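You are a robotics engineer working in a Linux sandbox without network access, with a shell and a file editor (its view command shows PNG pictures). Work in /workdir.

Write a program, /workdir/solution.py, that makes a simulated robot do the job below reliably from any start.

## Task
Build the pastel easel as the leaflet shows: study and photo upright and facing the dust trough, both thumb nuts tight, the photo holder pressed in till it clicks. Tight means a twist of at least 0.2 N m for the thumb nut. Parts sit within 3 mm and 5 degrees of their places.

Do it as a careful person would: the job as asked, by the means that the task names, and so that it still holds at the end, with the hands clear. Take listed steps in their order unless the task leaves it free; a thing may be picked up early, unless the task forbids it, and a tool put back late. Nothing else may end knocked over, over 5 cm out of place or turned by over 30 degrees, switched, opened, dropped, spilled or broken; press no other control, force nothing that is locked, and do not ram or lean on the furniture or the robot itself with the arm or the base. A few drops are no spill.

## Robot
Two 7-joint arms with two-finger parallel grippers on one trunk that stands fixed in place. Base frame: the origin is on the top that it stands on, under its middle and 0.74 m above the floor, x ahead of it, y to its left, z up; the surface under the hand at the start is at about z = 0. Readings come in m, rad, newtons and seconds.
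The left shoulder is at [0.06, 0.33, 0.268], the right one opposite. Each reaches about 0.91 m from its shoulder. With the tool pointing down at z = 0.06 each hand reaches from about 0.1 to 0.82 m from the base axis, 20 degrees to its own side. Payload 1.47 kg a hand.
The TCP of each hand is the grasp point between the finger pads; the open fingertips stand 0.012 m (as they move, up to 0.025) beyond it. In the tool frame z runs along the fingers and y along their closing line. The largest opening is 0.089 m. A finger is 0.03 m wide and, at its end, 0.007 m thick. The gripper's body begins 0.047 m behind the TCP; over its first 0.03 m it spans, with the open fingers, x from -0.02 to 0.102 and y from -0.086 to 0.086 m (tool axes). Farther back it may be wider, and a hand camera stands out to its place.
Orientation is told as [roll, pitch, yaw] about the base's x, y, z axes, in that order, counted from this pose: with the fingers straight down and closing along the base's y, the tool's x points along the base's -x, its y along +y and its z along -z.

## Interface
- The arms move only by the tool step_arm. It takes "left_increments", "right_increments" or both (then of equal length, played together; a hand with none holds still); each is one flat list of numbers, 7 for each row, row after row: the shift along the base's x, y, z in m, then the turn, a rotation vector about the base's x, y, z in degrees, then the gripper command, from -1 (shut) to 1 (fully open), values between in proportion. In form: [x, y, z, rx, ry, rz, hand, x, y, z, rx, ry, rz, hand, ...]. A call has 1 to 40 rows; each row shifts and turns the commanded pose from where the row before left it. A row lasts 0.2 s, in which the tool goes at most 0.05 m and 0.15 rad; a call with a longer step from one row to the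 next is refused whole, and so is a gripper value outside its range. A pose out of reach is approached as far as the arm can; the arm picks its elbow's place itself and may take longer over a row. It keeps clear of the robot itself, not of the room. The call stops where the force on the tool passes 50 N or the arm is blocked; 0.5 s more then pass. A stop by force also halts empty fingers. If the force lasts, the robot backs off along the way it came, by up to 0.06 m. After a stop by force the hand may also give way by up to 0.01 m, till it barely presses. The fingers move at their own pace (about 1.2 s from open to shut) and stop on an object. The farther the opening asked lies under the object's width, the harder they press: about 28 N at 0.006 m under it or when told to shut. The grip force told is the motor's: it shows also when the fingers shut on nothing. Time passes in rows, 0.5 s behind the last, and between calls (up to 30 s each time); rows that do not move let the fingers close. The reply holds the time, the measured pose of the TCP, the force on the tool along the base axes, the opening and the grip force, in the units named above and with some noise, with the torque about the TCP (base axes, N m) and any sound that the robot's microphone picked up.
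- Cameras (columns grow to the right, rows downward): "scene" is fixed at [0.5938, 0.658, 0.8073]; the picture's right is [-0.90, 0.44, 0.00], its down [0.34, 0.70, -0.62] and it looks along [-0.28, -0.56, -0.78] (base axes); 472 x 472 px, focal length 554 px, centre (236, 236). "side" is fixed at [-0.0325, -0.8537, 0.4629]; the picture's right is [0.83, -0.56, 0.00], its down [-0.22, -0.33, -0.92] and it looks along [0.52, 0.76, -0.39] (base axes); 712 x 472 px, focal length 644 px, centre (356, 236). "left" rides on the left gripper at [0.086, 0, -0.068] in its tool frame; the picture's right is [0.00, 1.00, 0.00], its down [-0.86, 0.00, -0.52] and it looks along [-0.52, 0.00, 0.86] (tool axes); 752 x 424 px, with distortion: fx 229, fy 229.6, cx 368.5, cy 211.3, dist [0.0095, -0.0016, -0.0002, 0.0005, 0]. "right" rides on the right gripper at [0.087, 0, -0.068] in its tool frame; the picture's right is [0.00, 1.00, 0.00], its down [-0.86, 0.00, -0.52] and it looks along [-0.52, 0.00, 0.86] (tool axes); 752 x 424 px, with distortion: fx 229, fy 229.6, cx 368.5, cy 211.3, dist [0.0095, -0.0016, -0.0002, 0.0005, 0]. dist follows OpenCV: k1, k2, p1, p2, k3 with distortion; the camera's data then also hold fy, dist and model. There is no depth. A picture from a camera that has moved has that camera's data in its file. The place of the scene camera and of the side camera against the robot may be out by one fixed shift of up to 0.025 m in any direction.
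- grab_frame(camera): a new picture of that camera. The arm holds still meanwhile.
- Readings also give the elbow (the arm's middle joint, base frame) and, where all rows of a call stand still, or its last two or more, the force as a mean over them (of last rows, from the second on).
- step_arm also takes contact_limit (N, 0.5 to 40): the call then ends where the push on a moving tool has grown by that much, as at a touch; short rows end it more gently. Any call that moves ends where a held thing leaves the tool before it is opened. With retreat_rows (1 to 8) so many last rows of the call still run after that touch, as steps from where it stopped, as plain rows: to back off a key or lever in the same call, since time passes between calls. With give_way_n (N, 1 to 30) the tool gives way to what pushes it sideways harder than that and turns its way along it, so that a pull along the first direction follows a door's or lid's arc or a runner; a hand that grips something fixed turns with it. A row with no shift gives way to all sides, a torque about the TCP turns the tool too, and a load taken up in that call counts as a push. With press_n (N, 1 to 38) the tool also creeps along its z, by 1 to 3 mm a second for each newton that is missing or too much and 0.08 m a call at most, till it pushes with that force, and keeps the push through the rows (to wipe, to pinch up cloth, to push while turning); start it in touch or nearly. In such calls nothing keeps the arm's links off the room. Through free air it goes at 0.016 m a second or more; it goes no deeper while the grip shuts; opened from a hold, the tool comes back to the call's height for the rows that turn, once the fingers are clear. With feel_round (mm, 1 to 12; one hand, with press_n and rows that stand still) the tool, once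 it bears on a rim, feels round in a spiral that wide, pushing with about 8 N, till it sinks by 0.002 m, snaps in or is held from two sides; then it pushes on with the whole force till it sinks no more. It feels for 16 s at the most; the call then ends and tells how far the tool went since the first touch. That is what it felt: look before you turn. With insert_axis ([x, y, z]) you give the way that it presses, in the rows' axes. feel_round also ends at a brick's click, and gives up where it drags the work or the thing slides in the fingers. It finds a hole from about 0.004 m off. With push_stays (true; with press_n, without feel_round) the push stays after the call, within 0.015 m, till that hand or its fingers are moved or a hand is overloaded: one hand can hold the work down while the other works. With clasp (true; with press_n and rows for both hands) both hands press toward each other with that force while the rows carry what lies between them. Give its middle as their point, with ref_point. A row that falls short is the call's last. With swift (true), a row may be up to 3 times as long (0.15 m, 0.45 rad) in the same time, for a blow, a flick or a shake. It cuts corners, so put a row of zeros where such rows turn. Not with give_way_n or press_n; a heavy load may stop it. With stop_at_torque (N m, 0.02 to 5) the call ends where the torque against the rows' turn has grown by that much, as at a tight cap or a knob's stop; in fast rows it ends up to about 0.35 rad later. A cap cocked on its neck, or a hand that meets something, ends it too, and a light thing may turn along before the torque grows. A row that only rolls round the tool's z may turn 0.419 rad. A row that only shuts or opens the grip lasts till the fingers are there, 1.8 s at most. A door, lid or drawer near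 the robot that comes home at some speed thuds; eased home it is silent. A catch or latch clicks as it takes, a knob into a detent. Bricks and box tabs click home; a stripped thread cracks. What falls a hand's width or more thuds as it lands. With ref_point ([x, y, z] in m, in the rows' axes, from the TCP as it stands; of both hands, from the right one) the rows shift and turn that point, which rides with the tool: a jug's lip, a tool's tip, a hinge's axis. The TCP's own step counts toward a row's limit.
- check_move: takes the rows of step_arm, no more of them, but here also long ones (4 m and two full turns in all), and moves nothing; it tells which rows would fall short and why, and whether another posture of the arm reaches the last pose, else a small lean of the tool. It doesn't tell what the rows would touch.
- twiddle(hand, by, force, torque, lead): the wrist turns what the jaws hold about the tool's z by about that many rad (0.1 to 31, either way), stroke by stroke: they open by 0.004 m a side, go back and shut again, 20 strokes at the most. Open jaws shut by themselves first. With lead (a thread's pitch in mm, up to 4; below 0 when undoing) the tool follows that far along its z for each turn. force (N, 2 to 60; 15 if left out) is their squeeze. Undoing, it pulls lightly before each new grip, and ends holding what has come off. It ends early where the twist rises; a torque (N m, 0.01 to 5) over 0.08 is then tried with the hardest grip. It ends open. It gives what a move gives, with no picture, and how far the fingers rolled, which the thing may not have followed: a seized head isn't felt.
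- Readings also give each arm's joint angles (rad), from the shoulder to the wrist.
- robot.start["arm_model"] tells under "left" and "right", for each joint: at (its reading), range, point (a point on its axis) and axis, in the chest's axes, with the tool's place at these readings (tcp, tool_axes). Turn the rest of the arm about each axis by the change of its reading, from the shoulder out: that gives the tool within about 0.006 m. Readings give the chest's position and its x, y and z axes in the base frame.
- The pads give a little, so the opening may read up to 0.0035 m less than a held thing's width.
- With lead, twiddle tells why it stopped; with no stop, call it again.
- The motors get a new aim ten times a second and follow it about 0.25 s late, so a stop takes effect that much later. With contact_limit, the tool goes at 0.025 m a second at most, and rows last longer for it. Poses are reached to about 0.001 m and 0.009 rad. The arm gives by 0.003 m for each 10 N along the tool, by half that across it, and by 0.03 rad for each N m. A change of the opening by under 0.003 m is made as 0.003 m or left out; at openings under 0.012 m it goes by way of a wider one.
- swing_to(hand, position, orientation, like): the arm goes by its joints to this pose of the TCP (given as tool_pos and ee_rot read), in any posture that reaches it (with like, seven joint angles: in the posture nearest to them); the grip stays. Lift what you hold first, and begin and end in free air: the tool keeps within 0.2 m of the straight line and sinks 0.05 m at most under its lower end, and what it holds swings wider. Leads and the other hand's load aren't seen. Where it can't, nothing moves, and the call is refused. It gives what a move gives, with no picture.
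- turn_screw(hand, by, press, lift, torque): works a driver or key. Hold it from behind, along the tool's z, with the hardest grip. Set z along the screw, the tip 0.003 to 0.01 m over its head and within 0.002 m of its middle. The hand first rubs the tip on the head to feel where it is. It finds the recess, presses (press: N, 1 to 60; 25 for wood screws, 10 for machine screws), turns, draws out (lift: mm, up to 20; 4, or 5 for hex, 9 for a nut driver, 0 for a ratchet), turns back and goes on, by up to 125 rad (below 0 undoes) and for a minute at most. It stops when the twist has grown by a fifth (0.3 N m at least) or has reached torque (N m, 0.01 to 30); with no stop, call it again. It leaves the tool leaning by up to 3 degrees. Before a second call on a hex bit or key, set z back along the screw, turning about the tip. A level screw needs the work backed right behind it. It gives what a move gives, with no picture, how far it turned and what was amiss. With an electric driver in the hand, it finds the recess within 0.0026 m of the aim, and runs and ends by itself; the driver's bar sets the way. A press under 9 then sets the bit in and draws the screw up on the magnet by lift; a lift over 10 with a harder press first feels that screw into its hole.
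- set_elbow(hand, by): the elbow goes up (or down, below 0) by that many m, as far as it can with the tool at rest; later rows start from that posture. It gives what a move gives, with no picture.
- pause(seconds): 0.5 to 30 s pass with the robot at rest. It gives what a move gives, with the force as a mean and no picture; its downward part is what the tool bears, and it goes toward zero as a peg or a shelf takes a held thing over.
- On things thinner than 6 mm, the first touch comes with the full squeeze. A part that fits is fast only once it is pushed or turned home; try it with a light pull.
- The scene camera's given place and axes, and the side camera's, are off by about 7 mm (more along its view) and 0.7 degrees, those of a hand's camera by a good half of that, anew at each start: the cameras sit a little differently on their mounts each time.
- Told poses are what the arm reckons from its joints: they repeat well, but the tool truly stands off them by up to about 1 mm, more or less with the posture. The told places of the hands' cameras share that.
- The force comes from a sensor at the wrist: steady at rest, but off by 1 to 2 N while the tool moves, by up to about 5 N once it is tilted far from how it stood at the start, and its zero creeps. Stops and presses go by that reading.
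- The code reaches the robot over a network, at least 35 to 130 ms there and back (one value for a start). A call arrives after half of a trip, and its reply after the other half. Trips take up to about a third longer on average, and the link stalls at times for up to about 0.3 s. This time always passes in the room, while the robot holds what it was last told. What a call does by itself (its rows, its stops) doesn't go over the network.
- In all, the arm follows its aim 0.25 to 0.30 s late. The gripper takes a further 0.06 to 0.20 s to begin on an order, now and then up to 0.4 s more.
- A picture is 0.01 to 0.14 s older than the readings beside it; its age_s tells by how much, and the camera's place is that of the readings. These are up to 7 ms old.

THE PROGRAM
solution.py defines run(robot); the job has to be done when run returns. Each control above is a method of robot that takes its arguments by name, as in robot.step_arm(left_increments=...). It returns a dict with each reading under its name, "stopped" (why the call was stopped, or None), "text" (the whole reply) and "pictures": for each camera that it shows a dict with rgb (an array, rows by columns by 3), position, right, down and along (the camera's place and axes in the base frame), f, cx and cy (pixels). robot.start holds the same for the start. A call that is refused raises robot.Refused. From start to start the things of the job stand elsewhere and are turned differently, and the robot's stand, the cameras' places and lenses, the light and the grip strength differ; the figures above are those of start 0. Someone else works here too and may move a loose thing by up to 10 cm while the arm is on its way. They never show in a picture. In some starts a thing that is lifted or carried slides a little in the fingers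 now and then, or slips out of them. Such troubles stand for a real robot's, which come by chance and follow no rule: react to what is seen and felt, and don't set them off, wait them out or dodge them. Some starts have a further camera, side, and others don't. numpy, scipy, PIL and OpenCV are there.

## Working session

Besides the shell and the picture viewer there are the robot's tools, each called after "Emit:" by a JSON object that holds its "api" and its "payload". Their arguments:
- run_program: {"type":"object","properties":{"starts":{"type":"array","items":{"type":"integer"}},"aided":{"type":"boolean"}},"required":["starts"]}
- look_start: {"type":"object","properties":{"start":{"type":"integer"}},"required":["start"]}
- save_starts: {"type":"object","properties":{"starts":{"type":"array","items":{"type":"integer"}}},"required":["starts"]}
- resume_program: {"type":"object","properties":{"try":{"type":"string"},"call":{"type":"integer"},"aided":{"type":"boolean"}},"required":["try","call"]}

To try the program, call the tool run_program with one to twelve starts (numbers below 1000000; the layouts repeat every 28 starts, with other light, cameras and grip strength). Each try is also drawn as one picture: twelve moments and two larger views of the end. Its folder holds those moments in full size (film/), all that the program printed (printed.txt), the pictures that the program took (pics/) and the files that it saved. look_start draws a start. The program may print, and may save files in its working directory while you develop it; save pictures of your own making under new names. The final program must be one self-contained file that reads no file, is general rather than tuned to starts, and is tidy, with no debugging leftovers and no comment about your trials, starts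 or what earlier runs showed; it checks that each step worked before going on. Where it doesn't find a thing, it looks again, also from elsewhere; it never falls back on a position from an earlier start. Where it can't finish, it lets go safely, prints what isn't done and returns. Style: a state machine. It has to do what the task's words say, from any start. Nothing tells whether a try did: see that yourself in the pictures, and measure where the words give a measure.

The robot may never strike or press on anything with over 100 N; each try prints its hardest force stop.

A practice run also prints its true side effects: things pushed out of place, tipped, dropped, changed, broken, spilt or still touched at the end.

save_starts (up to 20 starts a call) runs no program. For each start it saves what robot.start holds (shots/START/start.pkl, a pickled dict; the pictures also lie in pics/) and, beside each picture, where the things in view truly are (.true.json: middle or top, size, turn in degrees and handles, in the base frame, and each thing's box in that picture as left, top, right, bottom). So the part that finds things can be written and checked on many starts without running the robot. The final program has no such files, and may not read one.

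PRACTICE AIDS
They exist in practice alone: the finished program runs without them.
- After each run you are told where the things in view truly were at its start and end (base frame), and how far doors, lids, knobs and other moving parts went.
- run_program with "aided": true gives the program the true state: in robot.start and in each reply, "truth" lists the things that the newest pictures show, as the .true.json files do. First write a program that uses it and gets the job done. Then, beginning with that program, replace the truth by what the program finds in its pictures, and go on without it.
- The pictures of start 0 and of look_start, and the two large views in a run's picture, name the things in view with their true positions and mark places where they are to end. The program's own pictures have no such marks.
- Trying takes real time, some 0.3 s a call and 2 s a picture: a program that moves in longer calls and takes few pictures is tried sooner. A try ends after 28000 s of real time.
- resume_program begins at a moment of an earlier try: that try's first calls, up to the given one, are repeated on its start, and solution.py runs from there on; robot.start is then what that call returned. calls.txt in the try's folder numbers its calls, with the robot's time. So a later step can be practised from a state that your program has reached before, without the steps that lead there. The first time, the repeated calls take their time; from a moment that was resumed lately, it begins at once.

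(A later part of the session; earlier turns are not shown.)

```bash
cd /workdir && cat src/c_fit.py src/d_find.py
```

```text
# ---------------------------------------------------------------- seeing: fitting shapes to pictures

def grain(rgb):
    """For each pixel: how clearly an edge runs through it, as a vector at twice the angle of its normal."""
    light = rgb.mean(-1, keepdims=True)
    layers = np.concatenate([light, rgb - light], -1)
    gx, gy = (cv2.Sobel(layers, cv2.CV_32F, *order) / 8 / (light + 15) for order in ((1, 0), (0, 1)))
    xx, xy, yy = (np.einsum('ijk,ijk->ij', a, b) for a, b in ((gx, gx), (gx, gy), (gy, gy)))
    return cv2.GaussianBlur(np.stack([xx - yy, 2 * xy], -1) / (xx + yy + 0.025 ** 2)[..., None], (0, 0), 1.0)


class View:
    """A picture from a hand's camera, with the tool's pose and the camera's supposed pose on the tool."""

    def __init__(self, picture, tool, gap, eye, mount):
        self.rgb = np.asarray(picture['rgb'], np.float32)
        self.soft = cv2.GaussianBlur(self.rgb, (0, 0), 0.6)
        self.focal = np.array([picture['f'], picture.get('fy', picture['f'])], float)
        self.centre = np.array([picture['cx'], picture['cy']], float)
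        self.dist = np.array(picture.get('dist', np.zeros(5)), float)
        self.tool, self.gap, self.told, self.mount = tool, gap, tool @ eye, mount

    @property
    def camera(self):
        return self.told @ twist(self.mount.offset)

    def grain(self):
        return grain(self.soft)

    def pixels(self, q):
        """Pixels of points given in the camera's frame."""
        xy = np.clip(q[..., :2] / np.maximum(q[..., 2:], 1e-3), -2.2, 2.2)
        x, y = xy[..., 0], xy[..., 1]
        k1, k2, p1, p2, k3 = self.dist
        r2 = x * x + y * y
        s = 1 + r2 * (k1 + r2 * (k2 + r2 * k3))
        bent = np.stack([x * s + 2 * p1 * x * y + p2 * (r2 + 2 * x * x),
                         y * s + p1 * (r2 + 2 * y * y) + 2 * p2 * x * y], -1)
        return bent * self.focal + self.centre

    def project(self, points):
        return self.pixels(apply(inv(self.camera), points))

    def shows(self, points, others=()):
        """Which points lie in the picture and are hidden neither by the fingers nor by the others."""
        camera = self.camera
        q = apply(inv(camera), points)
        uv = self.pixels(q)
        height, width = self.rgb.shape[:2]
        ok = (q[:, 2] > 0.02) & (uv > 4).all(1) & (uv[:, 0] < width - 5) & (uv[:, 1] < height - 5)
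        screens = [(o.shape, o.world(self), 0.5 * MM) for o in others] + [(finger_shape(round(self.gap / MM)), self.tool, 0.0)]
        for shape, where, grow in screens:
            if ok.any():
                back = inv(where)
                ok[ok] = ~shape.hides(apply(back, points[ok]), apply(back, camera[:3, 3]), grow)
        return ok

    def sample(self, uv, image=None):
        uv = np.asarray(uv, np.float32)
        flat = uv.reshape(-1, uv.shape[-2], 2)
        image = self.soft if image is None else image
        out = cv2.remap(image, flat, None, cv2.INTER_LINEAR, borderMode=cv2.BORDER_REPLICATE)
        return out.reshape(uv.shape[:-1] + image.shape[2:])


class Freedom:
    """How far something may lie off its supposed pose (mm and degrees, on the axes of the frame about),
    and how far it was found to."""

    def __init__(self, spread, about=np.eye(4)):
        self.spread = np.array(spread, float) * ([MM] * 3 + [DEG] * 3)
        self.about = about
        self.offset = np.zeros(6)


class Body:
    """A shape at a supposed pose: in the base frame or, for a thing in the hand, in the tool's frame.
    Bodies that share a freedom move as one; a body with none stays where it is."""

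    def __init__(self, shape, where, *freedoms, held=False):
        self.shape, self.prior, self.freedoms, self.held = shape, where, freedoms, held
        self.tally = np.zeros((1, 2))

    @property
    def support(self):
        """The share of its visible edges that the last fit found."""
        return self.tally[:, 0].sum() / max(self.tally[:, 1].sum(), 1)

    @property
    def seen(self):
        """Whether the last fit found it."""
        return self.support > CLEAR_SUPPORT.get(self.shape, 0.5) and self.tally[:, 1].sum() > 8

    @property
    def gone(self):
        """Whether the last view of the last fit shows that it is not there."""
        found, visible = self.tally[-1]
        return found < 0.7 * CLEAR_SUPPORT.get(self.shape, 0.5) * (visible - 8)

    @property
    def evidence(self):
        """For each view of the last fit: how much speaks for the body or, below zero, against it."""
        return self.tally[:, 0] - LEAST_SUPPORT * self.tally[:, 1]

    @property
    def pose(self):
        where = self.prior
        for freedom in self.freedoms:
            where = freedom.about @ twist(freedom.offset) @ inv(freedom.about) @ where
        return rigid(where)

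    def world(self, view):
        return view.tool @ self.pose if self.held else self.pose


def loose(shape, where, spread, *shared):
    """A body that may shift and turn about its middle, on axes that are set upright."""
    return Body(shape, where, Freedom(spread, level(where @ shift(*shape.middle))), *shared)


def visible_edges(body, view, others):
    """The body's edge samples that the view shows well: points (own frame), normals in the picture,
    and which way the picture must darken along the normal (0 where it may go either way)."""
    where, camera = body.world(view), view.camera
    eye = apply(inv(where), camera[:3, 3])
    rows = body.shape.outline(eye)
    rows = rows[~body.shape.hides(rows[:, 0], eye, -0.02 * MM)]
    rows = rows[view.shows(apply(where, rows[:, 0]), [o for o in others if o is not body])]
    to_camera = inv(camera) @ where
    points = rows[:, 0]
    uv = view.pixels(apply(to_camera, points))
    ways = view.pixels(apply(to_camera, points[:, None] + rows[:, 1:] * [[MM], [1], [1], [MM]])) - uv[:, None]
    normal = unit(ways[:, 0, ::-1] * [1, -1])
    across = (ways[:, 1:] * normal[:, None]).sum(-1)
    keep = np.linalg.norm(ways[:, 0], axis=1) > 0.12
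    for face, other in ((2, 3), (3, 2)):
        seen = ((eye - points) * rows[:, other]).sum(1) < 0
        keep &= ~(seen & (np.abs(across[:, face - 2]) < 1.6) & (np.abs(across[:, face - 2]) > 0.4))
    return points[keep], normal[keep], np.sign(across[keep, 2])


def edge_profiles(view, uv, normal, dark, reach):
    """How strongly the colour changes across each sample, in half pixels along its normal: as it is, and
    against the brightness there."""
    steps = np.arange(-2 * reach - 2, 2 * reach + 3) * 0.5
    tangent = normal[:, ::-1] * [1, -1]
    colours = sum(view.sample(uv[:, None] + side * tangent[:, None] + steps[:, None] * normal[:, None])
                  for side in (-0.8, 0, 0.8)) / 3
    change = colours[:, 2:] - colours[:, :-2]
    light = change.mean(-1)
    strength = np.sqrt(light ** 2 + 3 * change.var(-1))
    strength = np.where(light * dark[:, None] > 0, 0.3 * strength, strength)
    return strength, strength / (colours[:, 1:-1].mean(-1) + 15)


def find_edges(view, uv, normal, dark, reach):
    """For each sample: how far along its normal the picture's edge lies (pixels), and how clear it is."""
    strength, contrast = edge_profiles(view, uv, normal, dark, reach)
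    left, mid, right = strength[:, :-2], strength[:, 1:-1], strength[:, 2:]
    steps = np.arange(-2 * reach, 2 * reach + 1) * 0.5
    clear = contrast[:, 1:-1] ** 2 / (contrast[:, 1:-1] ** 2 + 0.035 ** 2) * ((mid >= left) & (mid > right))
    best = (clear * contrast[:, 1:-1] ** 0.25 * np.exp(-0.5 * (steps / (0.7 * reach)) ** 2)).argmax(1)
    at = np.arange(len(uv)), best
    fine = 0.5 * (left[at] - right[at]) / np.minimum(left[at] - 2 * mid[at] + right[at], -1e-6)
    return steps[best] + 0.5 * np.clip(fine, -0.5, 0.5), clear[at]


def fit(bodies, views, others=(), reaches=(5, 4, 3, 2, 2, 2), calibrate=False):
    """Moves the bodies (and, to calibrate, the cameras' mounts) till their edges lie on those of the
    pictures. Each body is left with a tally, view by view, of its edges that were found and that were visible."""
    free = list({id(f): f for b in bodies for f in b.freedoms}.values())
    if calibrate:
        free += list({id(v.mount): v.mount for v in views}.values())
    column = {id(f): 6 * i for i, f in enumerate(free)}
    slack = np.zeros((len(views), 3))
    spread = np.concatenate([f.spread for f in free] + [np.full(slack.size, ARM_ERROR if len(views) > 1 else 1e-6)])
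    scene = list(bodies) + list(others)
    for step, reach in enumerate(reaches):
        if step % 3 == 0:
            samples = [(b, k, visible_edges(b, v, scene)) for b in bodies for k, v in enumerate(views)]
        normal_matrix = np.diag(spread ** -2.0)
        gradient = -np.concatenate([f.offset for f in free] + [slack.ravel()]) / spread ** 2
        for body in bodies:
            body.tally = np.zeros((len(views), 2))
        for body, k, (points, normal, dark) in samples:
            view = views[k]
            if len(points) < 3:
                continue
            camera = view.camera
            world = apply(body.world(view), points)
            q = apply(inv(camera), world + (0 if body.held else slack[k]))
            miss, clear = find_edges(view, view.pixels(q), normal, dark, reach)
            body.tally[k] = (clear * np.exp(-0.5 * (miss / 0.9) ** 2)).sum(), len(points)
            n = normal * view.focal
            by_camera = np.column_stack([n, -(n * q[:, :2]).sum(1) / q[:, 2]]) / q[:, 2:]
            by_world = by_camera @ camera[:3, :3].T
            rows = np.zeros((len(points), len(spread)))
            for freedom in body.freedoms:
                about = view.tool @ freedom.about if body.held else freedom.about
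                by_own = by_world @ about[:3, :3]
                arm = apply(inv(about), world) - freedom.offset[:3]
                rows[:, column[id(freedom)]:][:, :6] = np.hstack([by_own, np.cross(arm, by_own)])
            if calibrate:
                rows[:, column[id(view.mount)]:][:, :6] = -np.hstack([by_camera, np.cross(q, by_camera)])
            if not body.held:
                rows[:, 6 * len(free) + 3 * k:][:, :3] = by_world
            weight = clear / (1 + (miss / (0.25 * reach)) ** 2) / EDGE_ERROR ** 2
            normal_matrix += rows.T @ (rows * weight[:, None])
            gradient += rows.T @ (weight * miss)
        change = np.linalg.solve(normal_matrix, gradient)
        for f in free:
            f.offset = f.offset + change[column[id(f)]:][:6]
        slack += change[6 * len(free):].reshape(-1, 3)


def doubled(normal):
    return np.stack([normal[..., 0] ** 2 - normal[..., 1] ** 2, 2 * normal[..., 0] * normal[..., 1]], -1)


def scan(body, view, poses, others=()):
    """How well the picture's edges suit a body at each of many poses near its own; the edges that run
    along the picture's rows count as much as those along its columns."""
    points, normal, _ = visible_edges(body, view, others)
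    if len(points) < 3:
        return np.zeros(len(poses))
    across = np.abs(normal[:, 1]) > 0.7
    weight = 0.5 / np.maximum(np.where(across, across.sum(), (~across).sum()), 4)
    to_camera = inv(view.camera) @ (view.tool @ poses if body.held else poses)
    uv = view.pixels(points @ to_camera[:, :3, :3].transpose(0, 2, 1) + to_camera[:, None, :3, 3])
    grain = np.concatenate([view.sample(part, view.grain) for part in np.array_split(uv, 1 + len(uv) // 20000)])
    return (grain * doubled(normal)).sum(-1) @ weight


def slides(about, across, down, turns):
    """All the ways to shift (mm) and turn (degrees) in the x-z plane of a frame: as numbers and as poses."""
    amounts = np.stack(np.meshgrid(across, down, turns), -1).reshape(-1, 3)
    moves = np.tile(np.eye(4), (len(amounts), 1, 1))
    moves[:, :3, :3] = Rotation.from_rotvec(amounts[:, 2:] * Y * DEG).as_matrix()
    moves[:, (0, 2), 3] = amounts[:, :2] * MM
    return amounts, about @ moves @ inv(about)


# ---------------------------------------------------------------- seeing: finding shapes on the table

WORKPLACE = np.array([(0.04, -0.72), (0.66, 0.72)])
TALLEST = 0.28
LIGHT_WOOD, DARK_WOOD, BLUE_GREY = (0.08, -0.1, 0.15), (0.08, 0.07, -0.35), (-0.21, 0.31, 0.1)
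TONES = {BASE: LIGHT_WOOD, LEDGE: LIGHT_WOOD, FORK: LIGHT_WOOD, RAIL: DARK_WOOD, POST: DARK_WOOD, STAND: BLUE_GREY,
         REST: BLUE_GREY, TROUGH: (-0.17, 0.23, 0.7), STICK: (0.5, 0.2, -0.2), HOLDER: (-0.17, 0.25, -0.8), NUT: (0.1, -0.75, -0.1)}


def tone(rgb):
    """Colours as logarithms: of red to green, of blue to green, and of the brightness."""
    rgb = np.maximum(rgb, 2)
    return np.log(np.stack([rgb[..., 0] / rgb[..., 1], rgb[..., 2] / rgb[..., 1], rgb.mean(-1)], -1))


def likeness(shape, tones):
    """How well tones, taken against the table's, suit a shape's colour: from 0 to 1."""
    own = np.array(TONES.get(shape, (0, 0, 0)), np.float32)
    spread = np.float32([0.04, 0.05, 0.3] + 0.2 * np.abs(own) if shape in TONES else [np.inf] * 3)
    return np.exp(-0.5 * (((tones - own) / spread) ** 2).sum(-1))


def lattice(corners, pitch, height):
    """The middles of the squares that tile a level rectangle, as rows (x) and columns (y) of points."""
    x, y = (lo + pitch * (np.arange(round((hi - lo) / pitch)) + 0.5) for lo, hi in np.transpose(corners))
    return np.stack(np.broadcast_arrays(x[:, None], y, height), -1)


def table_tones(views):
    """The tone in which each camera shows the table."""
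    points, colours = lattice([(0.12, -0.55), (0.52, 0.55)], 0.008, 0.0).reshape(-1, 3), {}
    for view in views:
        colours.setdefault(view.mount, []).append(view.sample(view.project(points)[None])[0][view.shows(points)])
    return {mount: tone(np.median(np.concatenate(seen), 0)) for mount, seen in colours.items()}


def lying(shape, attitude, floor):
    """The pose of a shape that rests, turned by an attitude, on a floor; its middle is over the origin."""
    x, y, _ = apply(attitude, shape.middle)
    return shift(-x, -y, floor - apply(attitude, shape.coarse)[:, 2].min()) @ attitude


def stencil(shape, where, pitch):
    """A picture of a lying shape from above, with its upper edges in two channels and its face in a third,
    and the height of those edges."""
    half = int(shape.radius / pitch) + 2
    eye = apply(inv(where), 5 * Z)
    rows = shape.outline(eye)
    points, along = apply(where, rows[:, 0]), rows[:, 1] @ where[:3, :3].T
    keep = (np.abs(along[:, 2]) < 0.5) & (points[:, 2] > apply(where, shape.middle)[2] - MM)
    keep &= ~shape.hides(rows[:, 0], eye, -0.02 * MM)
    picture = np.zeros((2 * half + 1, 2 * half + 1, 3), np.float32)
    np.add.at(picture[..., :2], tuple((points[keep, :2].T / pitch).round().astype(int) + half), -doubled(along[keep]) / keep.sum())
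    ground = lattice(np.outer((-1, 1), (1, 1)) * (half + 0.5) * pitch, pitch, -MM).reshape(-1, 3)
    face = shape.hides(apply(inv(where), ground), eye, -MM).reshape(picture.shape[:2])
    picture[..., 2] = face / face.sum()
    return picture, np.median(points[keep, 2])


class Chart:
    """A stretch of the table as seen from above, pieced together from pictures, without what known bodies hide."""

    def __init__(self, views, known, tables, corners=WORKPLACE, pitch=2.5 * MM):
        self.views, self.known, self.tables, self.pitch = views, known, tables, pitch
        size = np.ceil((corners[1] - corners[0]) / (4 * pitch)) * 4 * pitch
        self.corners = np.array([corners[0], corners[0] + size])
        self.layers = {}

    def layer(self, height):
        """The grain and the tones of whatever lies at a height."""
        step = round(height / (2 * self.pitch))
        if step not in self.layers:
            points = lattice(self.corners, 4 * self.pitch, 2 * self.pitch * step)
            total, weights = 0, 1e-3
            for view in self.views:
                near = (0.4 / np.linalg.norm(points - view.camera[:3, 3], axis=-1)) ** 6
                shown = view.shows(points.reshape(-1, 3), self.known).reshape(near.shape)
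                maps = cv2.resize(np.dstack([view.project(points), near * shown]).astype(np.float32), None, fx=4, fy=4)
                colours = view.sample(maps[..., :2])
                seen = np.dstack([grain(colours) * np.float32([-1, 1]), tone(colours) - self.tables[view.mount]])
                total, weights = total + seen * maps[..., 2:], weights + maps[..., 2:]
            self.layers[step] = np.float32(total / weights)
        return self.layers[step]

    def vacant(self, height):
        """Where none of the known bodies is at a height."""
        points = lattice(self.corners, 2 * self.pitch, height)
        free = np.ones(points.shape[:2], np.float32)
        for body in self.known:
            free *= ~inside(apply(inv(body.pose), points), body.shape.hull)
        return cv2.resize(free, None, fx=2, fy=2)

    def matches(self, shape, where):
        """Likely places and headings for a shape that lies as at where, each with its score."""
        picture, height = stencil(shape, where, self.pitch)
        layer, free = self.layer(height), self.vacant(apply(where, shape.middle)[2])
        maps = layer[..., 0].copy(), layer[..., 1].copy(), likeness(shape, layer[..., 2:]) * free
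        soft = cv2.GaussianBlur(picture, (0, 0), 2)
        halves = 1 if np.abs(soft - soft[::-1, ::-1]).sum() < 0.08 * np.abs(soft).sum() else 2
        for yaw in np.linspace(0, halves * math.pi, halves * 2 * max(6, round(0.55 * shape.radius / self.pitch)), endpoint=False):
            spin = cv2.getRotationMatrix2D((len(picture) // 2,) * 2, yaw / DEG, 1)
            turned = cv2.warpAffine(picture, spin, picture.shape[:2]) @ np.float32(turn(Z, -2 * yaw)[:3, :3])
            a, b, colour = (cv2.filter2D(m, -1, turned[..., k], borderType=cv2.BORDER_CONSTANT) for k, m in enumerate(maps))
            scores = (a + b) * (0.03 + colour)
            for _ in range(2):
                i, j = np.unravel_index(scores.argmax(), scores.shape)
                yield scores[i, j], shift(*self.corners[0] + np.array([i + 0.5, j + 0.5]) * self.pitch) @ turn(Z, yaw) @ where
                cv2.circle(scores, (int(j), int(i)), 10, -1, -1)

    def candidates(self, shape, lyings, count=3):
        """The best few places for a shape that differ from each other."""
        matches = sorted((match for where in lyings for match in self.matches(shape, where)), key=lambda match: -match[0])
        best = []
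        for score, place in matches:
            distinct = all(apart(place, other)[0] > 0.012 or apart(place, other)[1] > 25 * DEG for other in best)
            if distinct and len(best) < count and score >= 0.5 * matches[0][0]:
                best.append(place)
        return best or [matches[0][1]]


def nearest_views(views, point, count=6):
    """The views that show a point from closest by."""
    return sorted(views, key=lambda view: norm(view.camera[:3, 3] - point) + 1 - view.shows(point[None])[0])[:count]


def best_fit(groups, views, known, reaches=(4, 4, 3, 3, 2, 2)):
    """Fits each of some rival groups of named bodies to the views, and returns the one that most speaks for."""
    for group in groups:
        first = next(iter(group.values()))
        fit(list(group.values()), nearest_views(views, apply(first.prior, first.shape.middle)), known, reaches)
    return max(groups, key=lambda group: sum(body.evidence.sum() for body in group.values()))


def see_through(view, table, known):
    """For each pixel: whether it shows the bare table, and whether one of the known bodies."""
    off = tone(cv2.GaussianBlur(view.rgb, (0, 0), 1.5)) - table
    bare = np.uint8((np.hypot(off[..., 0], off[..., 1]) < 0.15) & (np.abs(off[..., 2] + 0.2) < 0.9))
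    screened = np.zeros_like(bare)
    for body in known:
        for box in body.shape.hull:
            corners = apply(inv(view.camera) @ body.pose, wire(box + [[-5 * MM], [5 * MM]], 1.0))
            if corners[:, 2].min() > 0.05:
                cv2.fillConvexPoly(screened, cv2.convexHull(view.pixels(corners).round().astype(np.int32)), 1)
    _, labels, stats, _ = cv2.connectedComponentsWithStats(cv2.morphologyEx(bare | screened, cv2.MORPH_OPEN, np.ones((5, 5))))
    return np.dstack([bare * (1 - screened) * (stats[labels, cv2.CC_STAT_AREA] > 4000), screened])


def clutter_heights(views, known, tables, ground):
    """For points on the table's plane: how high unknown things may stand there, and whether the table is bare.
    Space that the table or a known body is seen through is free, and so is the space high over bare table."""
    heights = np.arange(0, TALLEST, 0.02)[:, None, None]
    points = ground + heights[..., None] * Z
    through, looks = np.zeros(points.shape[:-1] + (2,)), np.zeros(ground.shape[:-1])
    for view in views:
        uv = np.float32(view.project(points)).reshape(-1, ground.shape[1], 2)
        seen = cv2.remap(see_through(view, tables[view.mount], known), uv, None, cv2.INTER_NEAREST).reshape(through.shape)
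        through += seen * ((points - view.camera[:3, 3]) @ view.camera[:3, 2:3] > 0.02)
        looks += view.shows(ground.reshape(-1, 3)).reshape(looks.shape)
    bare = (through[0, ..., 0] + 1.5) / (np.maximum(looks - through[0, ..., 1], 0) + 1.5)
    solid = ~through.any(-1) & np.where(heights < TALLEST / 2, minimum_filter(bare, 5) < 0.8, bare < 0.6)
    before_robot = ground[:, 0, 0] > 0.19
    on_table = np.percentile(bare[before_robot & (ground[:, 0, 0] < 0.5)], 75, axis=0) > 0.8
    solid &= before_robot[:, None] & minimum_filter(on_table, 11)
    return maximum_filter((solid * (heights + 0.01)).max(0), 3), (bare > 0.8) & (looks > 2) & on_table
```

```bash
cd /workdir && cat src/e_arm.py src/f_scene.py
```

```text
# ---------------------------------------------------------------- the arms

ELBOW, FOREARM, WRIST = 3, 4, 5
EASY_POSTURE = [0.0, -0.44, 0.0, 1.82, 0.0, 1.76, 0.0]


class Setback(Exception):
    """A step did not go as it should."""


class NoWay(Setback):
    """An arm cannot get to where it is wanted."""


class Lost(Setback):
    """A thing is not where it was thought to be."""


def hand_pose(position, yaw, lean=(0, 0, 0)):
    """A tool pose: fingers down, turned by yaw, then leant by a rotation vector."""
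    return shift(*position) @ turn(lean, 1) @ turn(Z, yaw) @ DOWN


class Chain:
    """An arm's joints, to foresee its posture along a way."""

    def __init__(self, model, chest):
        self.zero, self.limits = np.array(model['at']), np.array(model['range'])
        self.points = apply(chest, model['point'])
        self.axes = unit(np.array(model['axis']) @ chest[:3, :3].T)
        self.tool = chest @ pose(Rotation.from_matrix(np.array(model['tool_axes']).T).as_matrix(), model['tcp'])
        self.shoulder = self.points[0]

    def forward(self, joints):
        """The tool's pose, and a point and the axis of each joint."""
        rot, pos = np.eye(3), np.zeros(3)
        points, axes = np.empty((7, 3)), np.empty((7, 3))
        for k, (point, axis, angle) in enumerate(zip(self.points, self.axes, joints - self.zero)):
            points[k], axes[k] = rot @ point + pos, rot @ axis
            rot = rot @ cv2.Rodrigues(axis * angle)[0]
            pos = points[k] - rot @ point
        return pose(rot, pos) @ self.tool, points, axes

    def follow(self, joints, way):
        """The joint angles at each pose of a way, moving them as little as may be; None if out of reach."""
        out = []
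        for goal in way:
            for _ in range(12):
                tool, points, axes = self.forward(joints)
                miss = np.concatenate([goal[:3, 3] - tool[:3, 3], cv2.Rodrigues(goal[:3, :3] @ tool[:3, :3].T)[0][:, 0]])
                if norm(miss[:3]) < 2 * MM and norm(miss[3:]) < 0.01:
                    break
                jacobian = np.vstack([np.cross(axes, tool[:3, 3] - points).T, axes.T])
                for _ in range(2):
                    change = jacobian.T @ np.linalg.solve(jacobian @ jacobian.T + 1e-4 * np.eye(6), miss)
                    if joints[ELBOW] < self.limits[ELBOW, 1] or change[ELBOW] < 0:
                        break
                    jacobian[:, ELBOW] = 0
                joints = joints + change * min(1.0, 0.4 / np.abs(change).max())
                joints[ELBOW] = min(joints[ELBOW], self.limits[ELBOW, 1])
            else:
                return None
            if self.leeway(joints) < 0:
                return None
            out.append(joints)
        return out

    def leeway(self, joints):
        """The least angle left to a joint's end; the elbow may fold up fully."""
        left = np.minimum(joints - self.limits[:, 0], self.limits[:, 1] - joints)
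        left[ELBOW] = joints[ELBOW] - self.limits[ELBOW, 0] - 0.2
        return float(left.min())

    def forearm(self, joints):
        """Middles of the balls that hold the wrist and the forearm."""
        _, points, axes = self.forward(joints)
        return points[4] + np.arange(7)[:, None] * 0.05 * axes[4] * np.sign((points[3] - points[4]) @ axes[4])

    def cramp(self, joints):
        """A cost for a posture near the joints' ends, or with the wrist bent backward or close to the shoulder."""
        wrist = self.forearm(joints)[0] - self.shoulder
        return (3 * max(0, 1 - self.leeway(joints) / 0.5) + max(0, 0.14 - norm(wrist[:2])) / 0.015
                + max(0, -joints[WRIST]))

    def polar(self, tool):
        """A pose as bearing and distance from the shoulder, height, yaw and lean."""
        x, y, _ = tool[:3, 3] - self.shoulder
        lean = unit(np.cross(-Z, tool[:3, 2])) * math.acos(np.clip(-tool[2, 2], -1, 1))
        yaw = heading(turn(lean, -1) @ tool @ DOWN)
        return np.array([math.atan2(y, x), math.hypot(x, y), tool[2, 3], yaw, lean[0], lean[1]])

    def arcs(self, start, goal):
        """Ways round the shoulder from start to goal: the wrist turns the short way or the long way,
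        and evenly or while the hand bows out from the trunk."""
        a, b = self.polar(start), self.polar(goal)
        short = wrap(b[3] - b[0] - a[3] + a[0])
        for bow, wrist in itertools.product((0, 0.12), (short, short - math.copysign(2 * math.pi, short))):
            b[3] = a[3] + b[0] - a[0] + wrist
            d = np.abs(b - a)
            count = 1 + int(max(math.hypot(d[0] * max(a[1], b[1]), d[1]) / 0.03, (d[3] + norm(d[4:])) / 0.14))
            arc = [hand_pose((self.shoulder[0] + r * math.cos(bearing), self.shoulder[1] + r * math.sin(bearing), z),
                             yaw, (lx, ly, 0)) for bearing, r, z, yaw, lx, ly in np.linspace(a, b, count + 1)]
            out = np.arange(0, bow, 0.03)
            yield [shift(x) @ start for x in out] + [shift(bow) @ p for p in arc] + [shift(x) @ goal for x in out[::-1]]


class Arm:
    """One arm with its hand and camera."""

    def __init__(self, rig, side):
        self.rig, self.side = rig, side
        self.sign = 1 if side == 'left' else -1
        start = rig.reading
        chest = pose(np.array(start['chest axes']).T, start['chest position'])
        self.chain = Chain(rig.robot.start['arm_model'][side], chest)
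        picture = start['pictures'][side]
        axes = Rotation.from_matrix(np.array([picture['right'], picture['down'], picture['along']]).T).as_matrix()
        self.eye = inv(self.pose) @ pose(axes, picture['position'])
        self.mount = Freedom((5, 5, 5, 0.6, 0.6, 0.6))
        self.grip = 1.0
        self.load = None
        self.aim = self.pose

    def read(self, name):
        return np.array(self.rig.reading[f'{self.side}_{name}'], float)

    @property
    def pose(self):
        return pose(Rotation.from_euler('xyz', self.read('ee_rot')).as_matrix(), self.read('tool_pos')) @ DOWN

    @property
    def gap(self):
        return float(self.read('finger_gap'))

    @property
    def joints(self):
        return self.read('joint angles')

    @property
    def force(self):
        return self.read('ft_force')

    def rows(self, way, pace, still):
        """The rows of step_arm that lead along a way of poses, at pace m a row at most."""
        rows, here = [], self.aim
        for goal in way:
            distance, angle = apart(goal, here)
            count = max(1, math.ceil(max(distance / pace, angle / 0.145) - 1e-6))
            step = np.concatenate([goal[:3, 3] - here[:3, 3], rotvec(goal @ inv(here)) / DEG]) / count
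            rows += [[*map(float, step), self.grip]] * count
            here = goal
        return rows + [[0.0] * 6 + [self.grip]] * still

    def move(self, *way, pace=0.045, still=1, **options):
        """Goes along a way; returns why it was stopped, or None. The rows count from the commanded pose,
        which the readings scatter about, so it is kept as the aim."""
        rows, start, stopped = self.rows(way, pace, still), self.aim, None
        for k in range(0, len(rows), 40):
            flat = [x for row in rows[k:k + 40] for x in row]
            stopped = stopped or self.rig.call('step_arm', **{f'{self.side}_increments': flat}, **options)['stopped']
        self.aim = (start, *way)[-1]
        if stopped:
            line = unit(self.aim[:3, 3] - start[:3, 3])
            self.aim = pose(self.aim[:3, :3], start[:3, 3] + line * ((self.pose[:3, 3] - start[:3, 3]) @ line))
            self.aim = self.aim if self.near(self.aim, 2 * MM) else self.pose
        elif self.near(self.aim, 2 * MM):
            self.aim = between(self.aim, self.pose, 0.15)
        if self.load and self.grip == -1 and not self.holds():
            raise Setback(f'the {self.load.name} has left the fingers')
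        return stopped

    def go(self, *way, **options):
        """A move that has to get through; an arm that lags gets time, and then one correction."""
        stopped = self.move(*way, **options)
        if not stopped and not self.near(way[-1], 3 * MM):
            self.move(still=4)
            self.aim = self.pose
            stopped = self.move(way[-1], **options)
        if stopped or not self.near(way[-1], 4 * MM):
            self.aim = self.pose
            raise Setback(stopped or 'the arm fell short')

    def try_to(self, goal, **options):
        """Goes as far toward a pose as the arm gets."""
        self.move(goal, still=2, **options)
        if not self.near(goal, 3 * MM):
            self.aim = self.pose

    def near(self, goal, tolerance):
        distance, angle = apart(goal, self.pose)
        return distance < tolerance and angle < 10 * tolerance

    def holds(self):
        return bool(self.load) and self.gap > self.load.width - max(1.2 * MM, 0.2 * self.load.width)

    def raise_elbow(self):
        """Long turns of the wrist let the elbow sink sideways; this sets it up again."""
        if abs(self.joints[FOREARM]) > 0.3:
            self.rig.call('set_elbow', hand=self.side, by=0.3)
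            self.aim = self.pose

    def swing(self, goal):
        """Goes by the joints to a pose, in the easy posture."""
        angles = Rotation.from_matrix((goal @ DOWN)[:3, :3]).as_euler('xyz')
        self.rig.call('swing_to', hand=self.side, position=goal[:3, 3].tolist(), orientation=angles.tolist(), like=EASY_POSTURE)
        self.aim = self.pose

    def can_follow(self, way):
        """Asks the robot whether it can go along a way."""
        picks = np.unique(np.linspace(0, len(way) - 1, min(len(way), 40)).round().astype(int))
        rows, here = [], self.aim
        for goal in (way[k] for k in picks):
            rows += [*map(float, goal[:3, 3] - here[:3, 3]), *map(float, rotvec(goal @ inv(here)) / DEG), self.grip]
            here = goal
        return 'fall short' not in self.rig.robot.check_move(**{f'{self.side}_increments': rows})['text']

    def set_gap(self, gap):
        self.grip = float(np.clip(2 * gap / FULL_GAP - 1, -1, 1))
        self.move()

    def look(self):
        picture = self.rig.robot.grab_frame(camera=self.side)['pictures'][self.side]
        return View(picture, self.pose, self.gap, self.eye, self.mount)


class Rig:
    """The robot, with its latest reading."""

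    def __init__(self, robot):
        self.robot, self.reading = robot, robot.start
        self.clicked = False
        self.left, self.right = Arm(self, 'left'), Arm(self, 'right')
        self.arms = self.left, self.right

    def call(self, name, **arguments):
        self.reading = getattr(self.robot, name)(**arguments)
        self.clicked |= bool(re.search(r'heard.*(snap|click)', self.reading['text']))
        return self.reading

    def other(self, arm):
        return self.right if arm is self.left else self.left


# ---------------------------------------------------------------- what stands where

SHAPES = {'base': BASE, 'stand': STAND, 'rest': REST, 'post 1': POST, 'post 2': POST, 'ledge': LEDGE, 'study': STUDY,
          'rail': RAIL, 'nut 1': NUT, 'nut 2': NUT, 'holder': HOLDER, 'photo': PHOTO, 'trough': TROUGH,
          'fork 1': FORK, 'fork 2': FORK, 'stick': STICK}
IN_STAND = {'post 1': at(-75, 5, 6), 'post 2': at(-15, 5, 6, 180), 'study': at(0, 74, 6), 'photo': at(58, 26, 14),
            'nut 1': at(30, -65, 26), 'nut 2': at(80, -65, 26), 'fork 1': at(-75, -60, 10), 'fork 2': at(-25, -60, 10)}
BATTENS = ('stick', 'trough', 'rail', 'ledge')
UPRIGHT, ON_SIDE, ON_END, UPSIDE_DOWN = np.eye(4), turn(X, 90 * DEG), turn(Y, 90 * DEG), turn(X, 180 * DEG)
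ATTITUDES = {POST: [ON_SIDE @ at(0, 0, 0, yaw) for yaw in (0, 90, 180, 270)], FORK: [ON_SIDE, ON_END, UPRIGHT],
             HOLDER: [ON_SIDE, ON_END, UPRIGHT, UPSIDE_DOWN], NUT: [UPRIGHT, UPSIDE_DOWN], STUDY: [], PHOTO: []}
TRUNK = Shape([block((-120, 52), 104, (0, 110)), block((-120, 25), 70, (110, 800))], seen=False)
COLUMN = Shape([block(128, 76, (0, 20)), block(76, 128, (0, 20)), block(104, 104, (0, 330))], seen=False)
FOREARM_RADIUS = 0.055
HOVER = 0.045
CELL, CORNER, CELLS = 0.01, np.array([-0.3, -1.0]), (130, 200)


def cells(points):
    """The cells of the table's grid that points lie over."""
    index = np.clip(((points[..., :2] - CORNER) / CELL).astype(int), 0, np.array(CELLS) - 1)
    return index[..., 0], index[..., 1]


def distance_between(a, where_a, b, where_b, most):
    """The distance between two shapes, or most where it is more than that."""
    b_in_a = inv(where_a) @ where_b
    if norm(apply(b_in_a, b.middle) - a.middle) > a.radius + b.radius + most:
        return most
    for shape, points in ((a, apply(b_in_a, b.wire)), (b, apply(inv(b_in_a), a.coarse))):
        points = points[((points > shape.lo - most) & (points < shape.hi + most)).all(1)]
        if len(points):
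            most = min(most, shape.distance(points).min())
    return most


def tipped(shape, where, angle):
    """A lying shape's pose with one end raised."""
    middle = shift(*apply(where, shape.middle))
    length = where[:3, np.argmax(shape.hi - shape.lo)]
    return middle @ turn(np.cross(Z, length), angle) @ inv(middle) @ where


def flat(shape, where):
    """Whether a shape lies level on the table, or on the battens' rest."""
    lowest = apply(where, shape.coarse)[:, 2].min() / MM
    return np.abs(where[2, :3]).max() > math.cos(0.3 * DEG) and min(abs(lowest), abs(lowest - REST_TOP)) < 0.3


def resting(shape, where):
    """A body that may shift and turn on what it lies flat on; one that does not lie flat may also rise and tilt,
    but for a roll that its shape would not show."""
    roll = 0.05 if shape in (TROUGH, STICK) else 2.5
    return loose(shape, where, (3, 3, 0.02, 0.01, 0.01, 3) if flat(shape, where) else (3, 3, 3, roll, 2.5, 3))


class Scene:
    """Where the kit's things are believed to be, and how high other things stand on the table."""

    def __init__(self, rig):
        self.where, self.tables = {}, {}
        self.riders = {'base': [], 'stand': list(IN_STAND)}
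        self.clutter, self.bare = np.zeros(CELLS), np.zeros(CELLS, bool)
        self.robot = [(TRUNK, np.eye(4))] + [(COLUMN, shift(*arm.chain.shoulder[:2])) for arm in rig.arms]

    def bodies(self, but=()):
        return [Body(SHAPES[name], where) for name, where in self.where.items() if name not in but]

    def take(self, name):
        """Takes a part out of the scene, and returns where it was."""
        for riders in self.riders.values():
            if name in riders:
                riders.remove(name)
        return self.where.pop(name, None)

    def assembly(self, name, place, spread, play):
        """The base or the stand at a place with the parts on it, as bodies that move as one,
        each with so much of its play."""
        whole = Freedom(spread, place)
        bodies = {name: Body(SHAPES[name], place, whole)}
        for rider in self.riders[name]:
            where = place @ (IN_STAND[rider] if name == 'stand' else inv(self.where[name]) @ self.where[rider])
            own = (0.4, 0.4, 0.2, 0.6, 0.6, 2) if SHAPES[rider] is POST else (1, 1, 0.5, 0.5, 0.5, 0.7)
            bodies[rider] = Body(SHAPES[rider], where, Freedom(np.array(own) * play, where), whole)
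        return bodies

    def find(self, name, views, guesses=(), **window):
        """Looks for a thing in pictures, and returns it as fitted bodies by name: the base and the stand with
        their parts. A part that has been handled may lie on any side, and on the table, the stand or the base."""
        shape, known = SHAPES[name], self.bodies([name, *self.riders.get(name, ())])
        attitudes = ATTITUDES.get(shape, [UPRIGHT])
        floors = [REST_TOP / 2] if name in BATTENS else [0] + [STAND_TOP + 2] * bool(guesses)
        lyings = [lying(shape, attitude, floor * MM) for attitude in attitudes for floor in floors]
        places = Chart(views, known, self.tables, **window).candidates(shape, lyings, 2 + len(lyings) // 2) if lyings else []
        if name in self.riders:
            groups = [self.assembly(name, place @ at(0, 0, 0, yaw), (4, 4, 0.02, 0.01, 0.01, 2), 0.1)
                      for place in places for yaw in (0, 180)]
            return best_fit(groups, views, known)
        if name in BATTENS:
            places = ([shift(z=side * REST_TOP / 2 * MM) @ place for place in places for side in (-1, 1)]
                      + [tipped(shape, place, pitch * DEG) for place in places for pitch in (0, -5, 5)])
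        odds = [1.15 if flat(shape, place) else 1 for place in places] + [1.35] * len(guesses)
        groups = [{name: resting(shape, place)} for place in places + list(guesses)]
        best_fit(groups, views, known)
        return groups[np.argmax([group[name].evidence.sum() * odd for group, odd in zip(groups, odds)])]

    def map_clutter(self, views):
        ground = lattice([CORNER, CORNER + CELL * np.array(CELLS)], CELL, 0.0)
        self.clutter, self.bare = clutter_heights(views, self.bodies(), self.tables, ground)

    def solids(self, but=()):
        return [(body.shape, body.prior) for body in self.bodies(but)] + self.robot

    def crowding(self, shape, poses, but=()):
        """A cost for how close a shape comes to other things at these poses; infinite where it touches."""
        gaps = [min(distance_between(shape, p, *solid, 0.02) for p in poses) for solid in self.solids(but)]
        points = np.concatenate([apply(p, shape.coarse) for p in poses])
        if min(*gaps, points[:, 2].min()) < 0.5 * MM:
            return math.inf
        cost = sum((1 - gap / 0.02) ** 2 for gap in gaps)
        for reach, penalty in ((1, 4.0), (3, 2.0)):
            cost += penalty * bool((points[:, 2] < maximum_filter(self.clutter, reach)[cells(points)]).any())
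        return cost

    def forearm_crowding(self, balls):
        gaps = [shape.distance(apply(inv(where), balls)).min() - FOREARM_RADIUS
                for shape, where in self.solids()[:-len(self.robot)]]
        if min(gaps, default=1) < 0:
            return math.inf
        over = (balls[:, 2] - maximum_filter(self.clutter, 9)[cells(balls)]).min() - FOREARM_RADIUS
        return sum(max(0, 1 - gap / 0.03) ** 2 for gap in gaps) + 3.0 * (over < 0.01)

    def skyline(self):
        """The height of the highest thing in and round each cell: without the robot, which keeps its
        hands clear of itself, and with it."""
        heights, layers = self.clutter.copy(), []
        for solids in (self.solids()[:-len(self.robot)], self.robot):
            for shape, where in solids:
                points = apply(where, shape.bulk)
                np.maximum.at(heights, cells(points), points[:, 2])
            layers.append(maximum_filter(heights, 5))
        return layers

    def free_patches(self, radius, near):
        """Places in easy reach that have bare table round them, those near a point first."""
        room = distance_transform_edt((self.skyline()[1] < 2 * MM) & cv2.medianBlur(np.uint8(self.bare), 5).astype(bool)) * CELL
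        places = CORNER + (np.stack(np.indices(CELLS), -1) + 0.5) * CELL
        merit = np.minimum(room - radius, 0.05) - 0.06 * np.linalg.norm(places - near[:2], axis=-1)
        reachable = ((places > (0.22, -0.55)) & (places < (0.5, 0.55))).all(-1)
        merit[(room < radius) | ~reachable] = -1
        while merit.max() > -1:
            patch = places[np.unravel_index(merit.argmax(), CELLS)]
            merit[np.linalg.norm(places - patch, axis=-1) < 0.15] = -1
            yield patch


@dataclasses.dataclass
class Load:
    """A part in the hand: its pose in the tool's frame, the opening that holds it, and the pose it was taken in."""
    name: str
    where: np.ndarray
    width: float = 0.0
    taken: np.ndarray = None


def clear_heights(poses, skyline, load=None):
    """For each pose of the tool: the height at which the open hand and its load, even if that has slid,
    pass over everything."""
    riders = [hand_shape(89).coarse] + ([apply(load.where, SHAPES[load.name].coarse)] if load else [])
    lacking = []
    for points, heights, margin in zip(riders, skyline, (0.02, HOVER)):
        swept = np.array([apply(p, points) for p in poses])
        lacking.append((np.maximum(heights[cells(swept)], BASE_TOP * MM) + margin - swept[..., 2]).max(1))
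    return np.array([p[2, 3] for p in poses]) + np.max(lacking, 0)


def routes(arm, start, joints, goal, skyline, load=None):
    """Ways from start to goal that pass over everything, each with the joint angles at its end."""
    for arc in arm.chain.arcs(start, goal):
        needed = maximum_filter(clear_heights(arc, skyline, load), 3)
        needed = np.minimum(np.maximum.accumulate(needed), np.maximum.accumulate(needed[::-1])[::-1])
        way = [shift(z=max(0, z - p[2, 3])) @ p for p, z in zip(arc, needed)] + [goal]
        postures = arm.chain.follow(joints, way) if needed.max() < 0.55 else None
        if postures:
            yield way, postures[-1]
```

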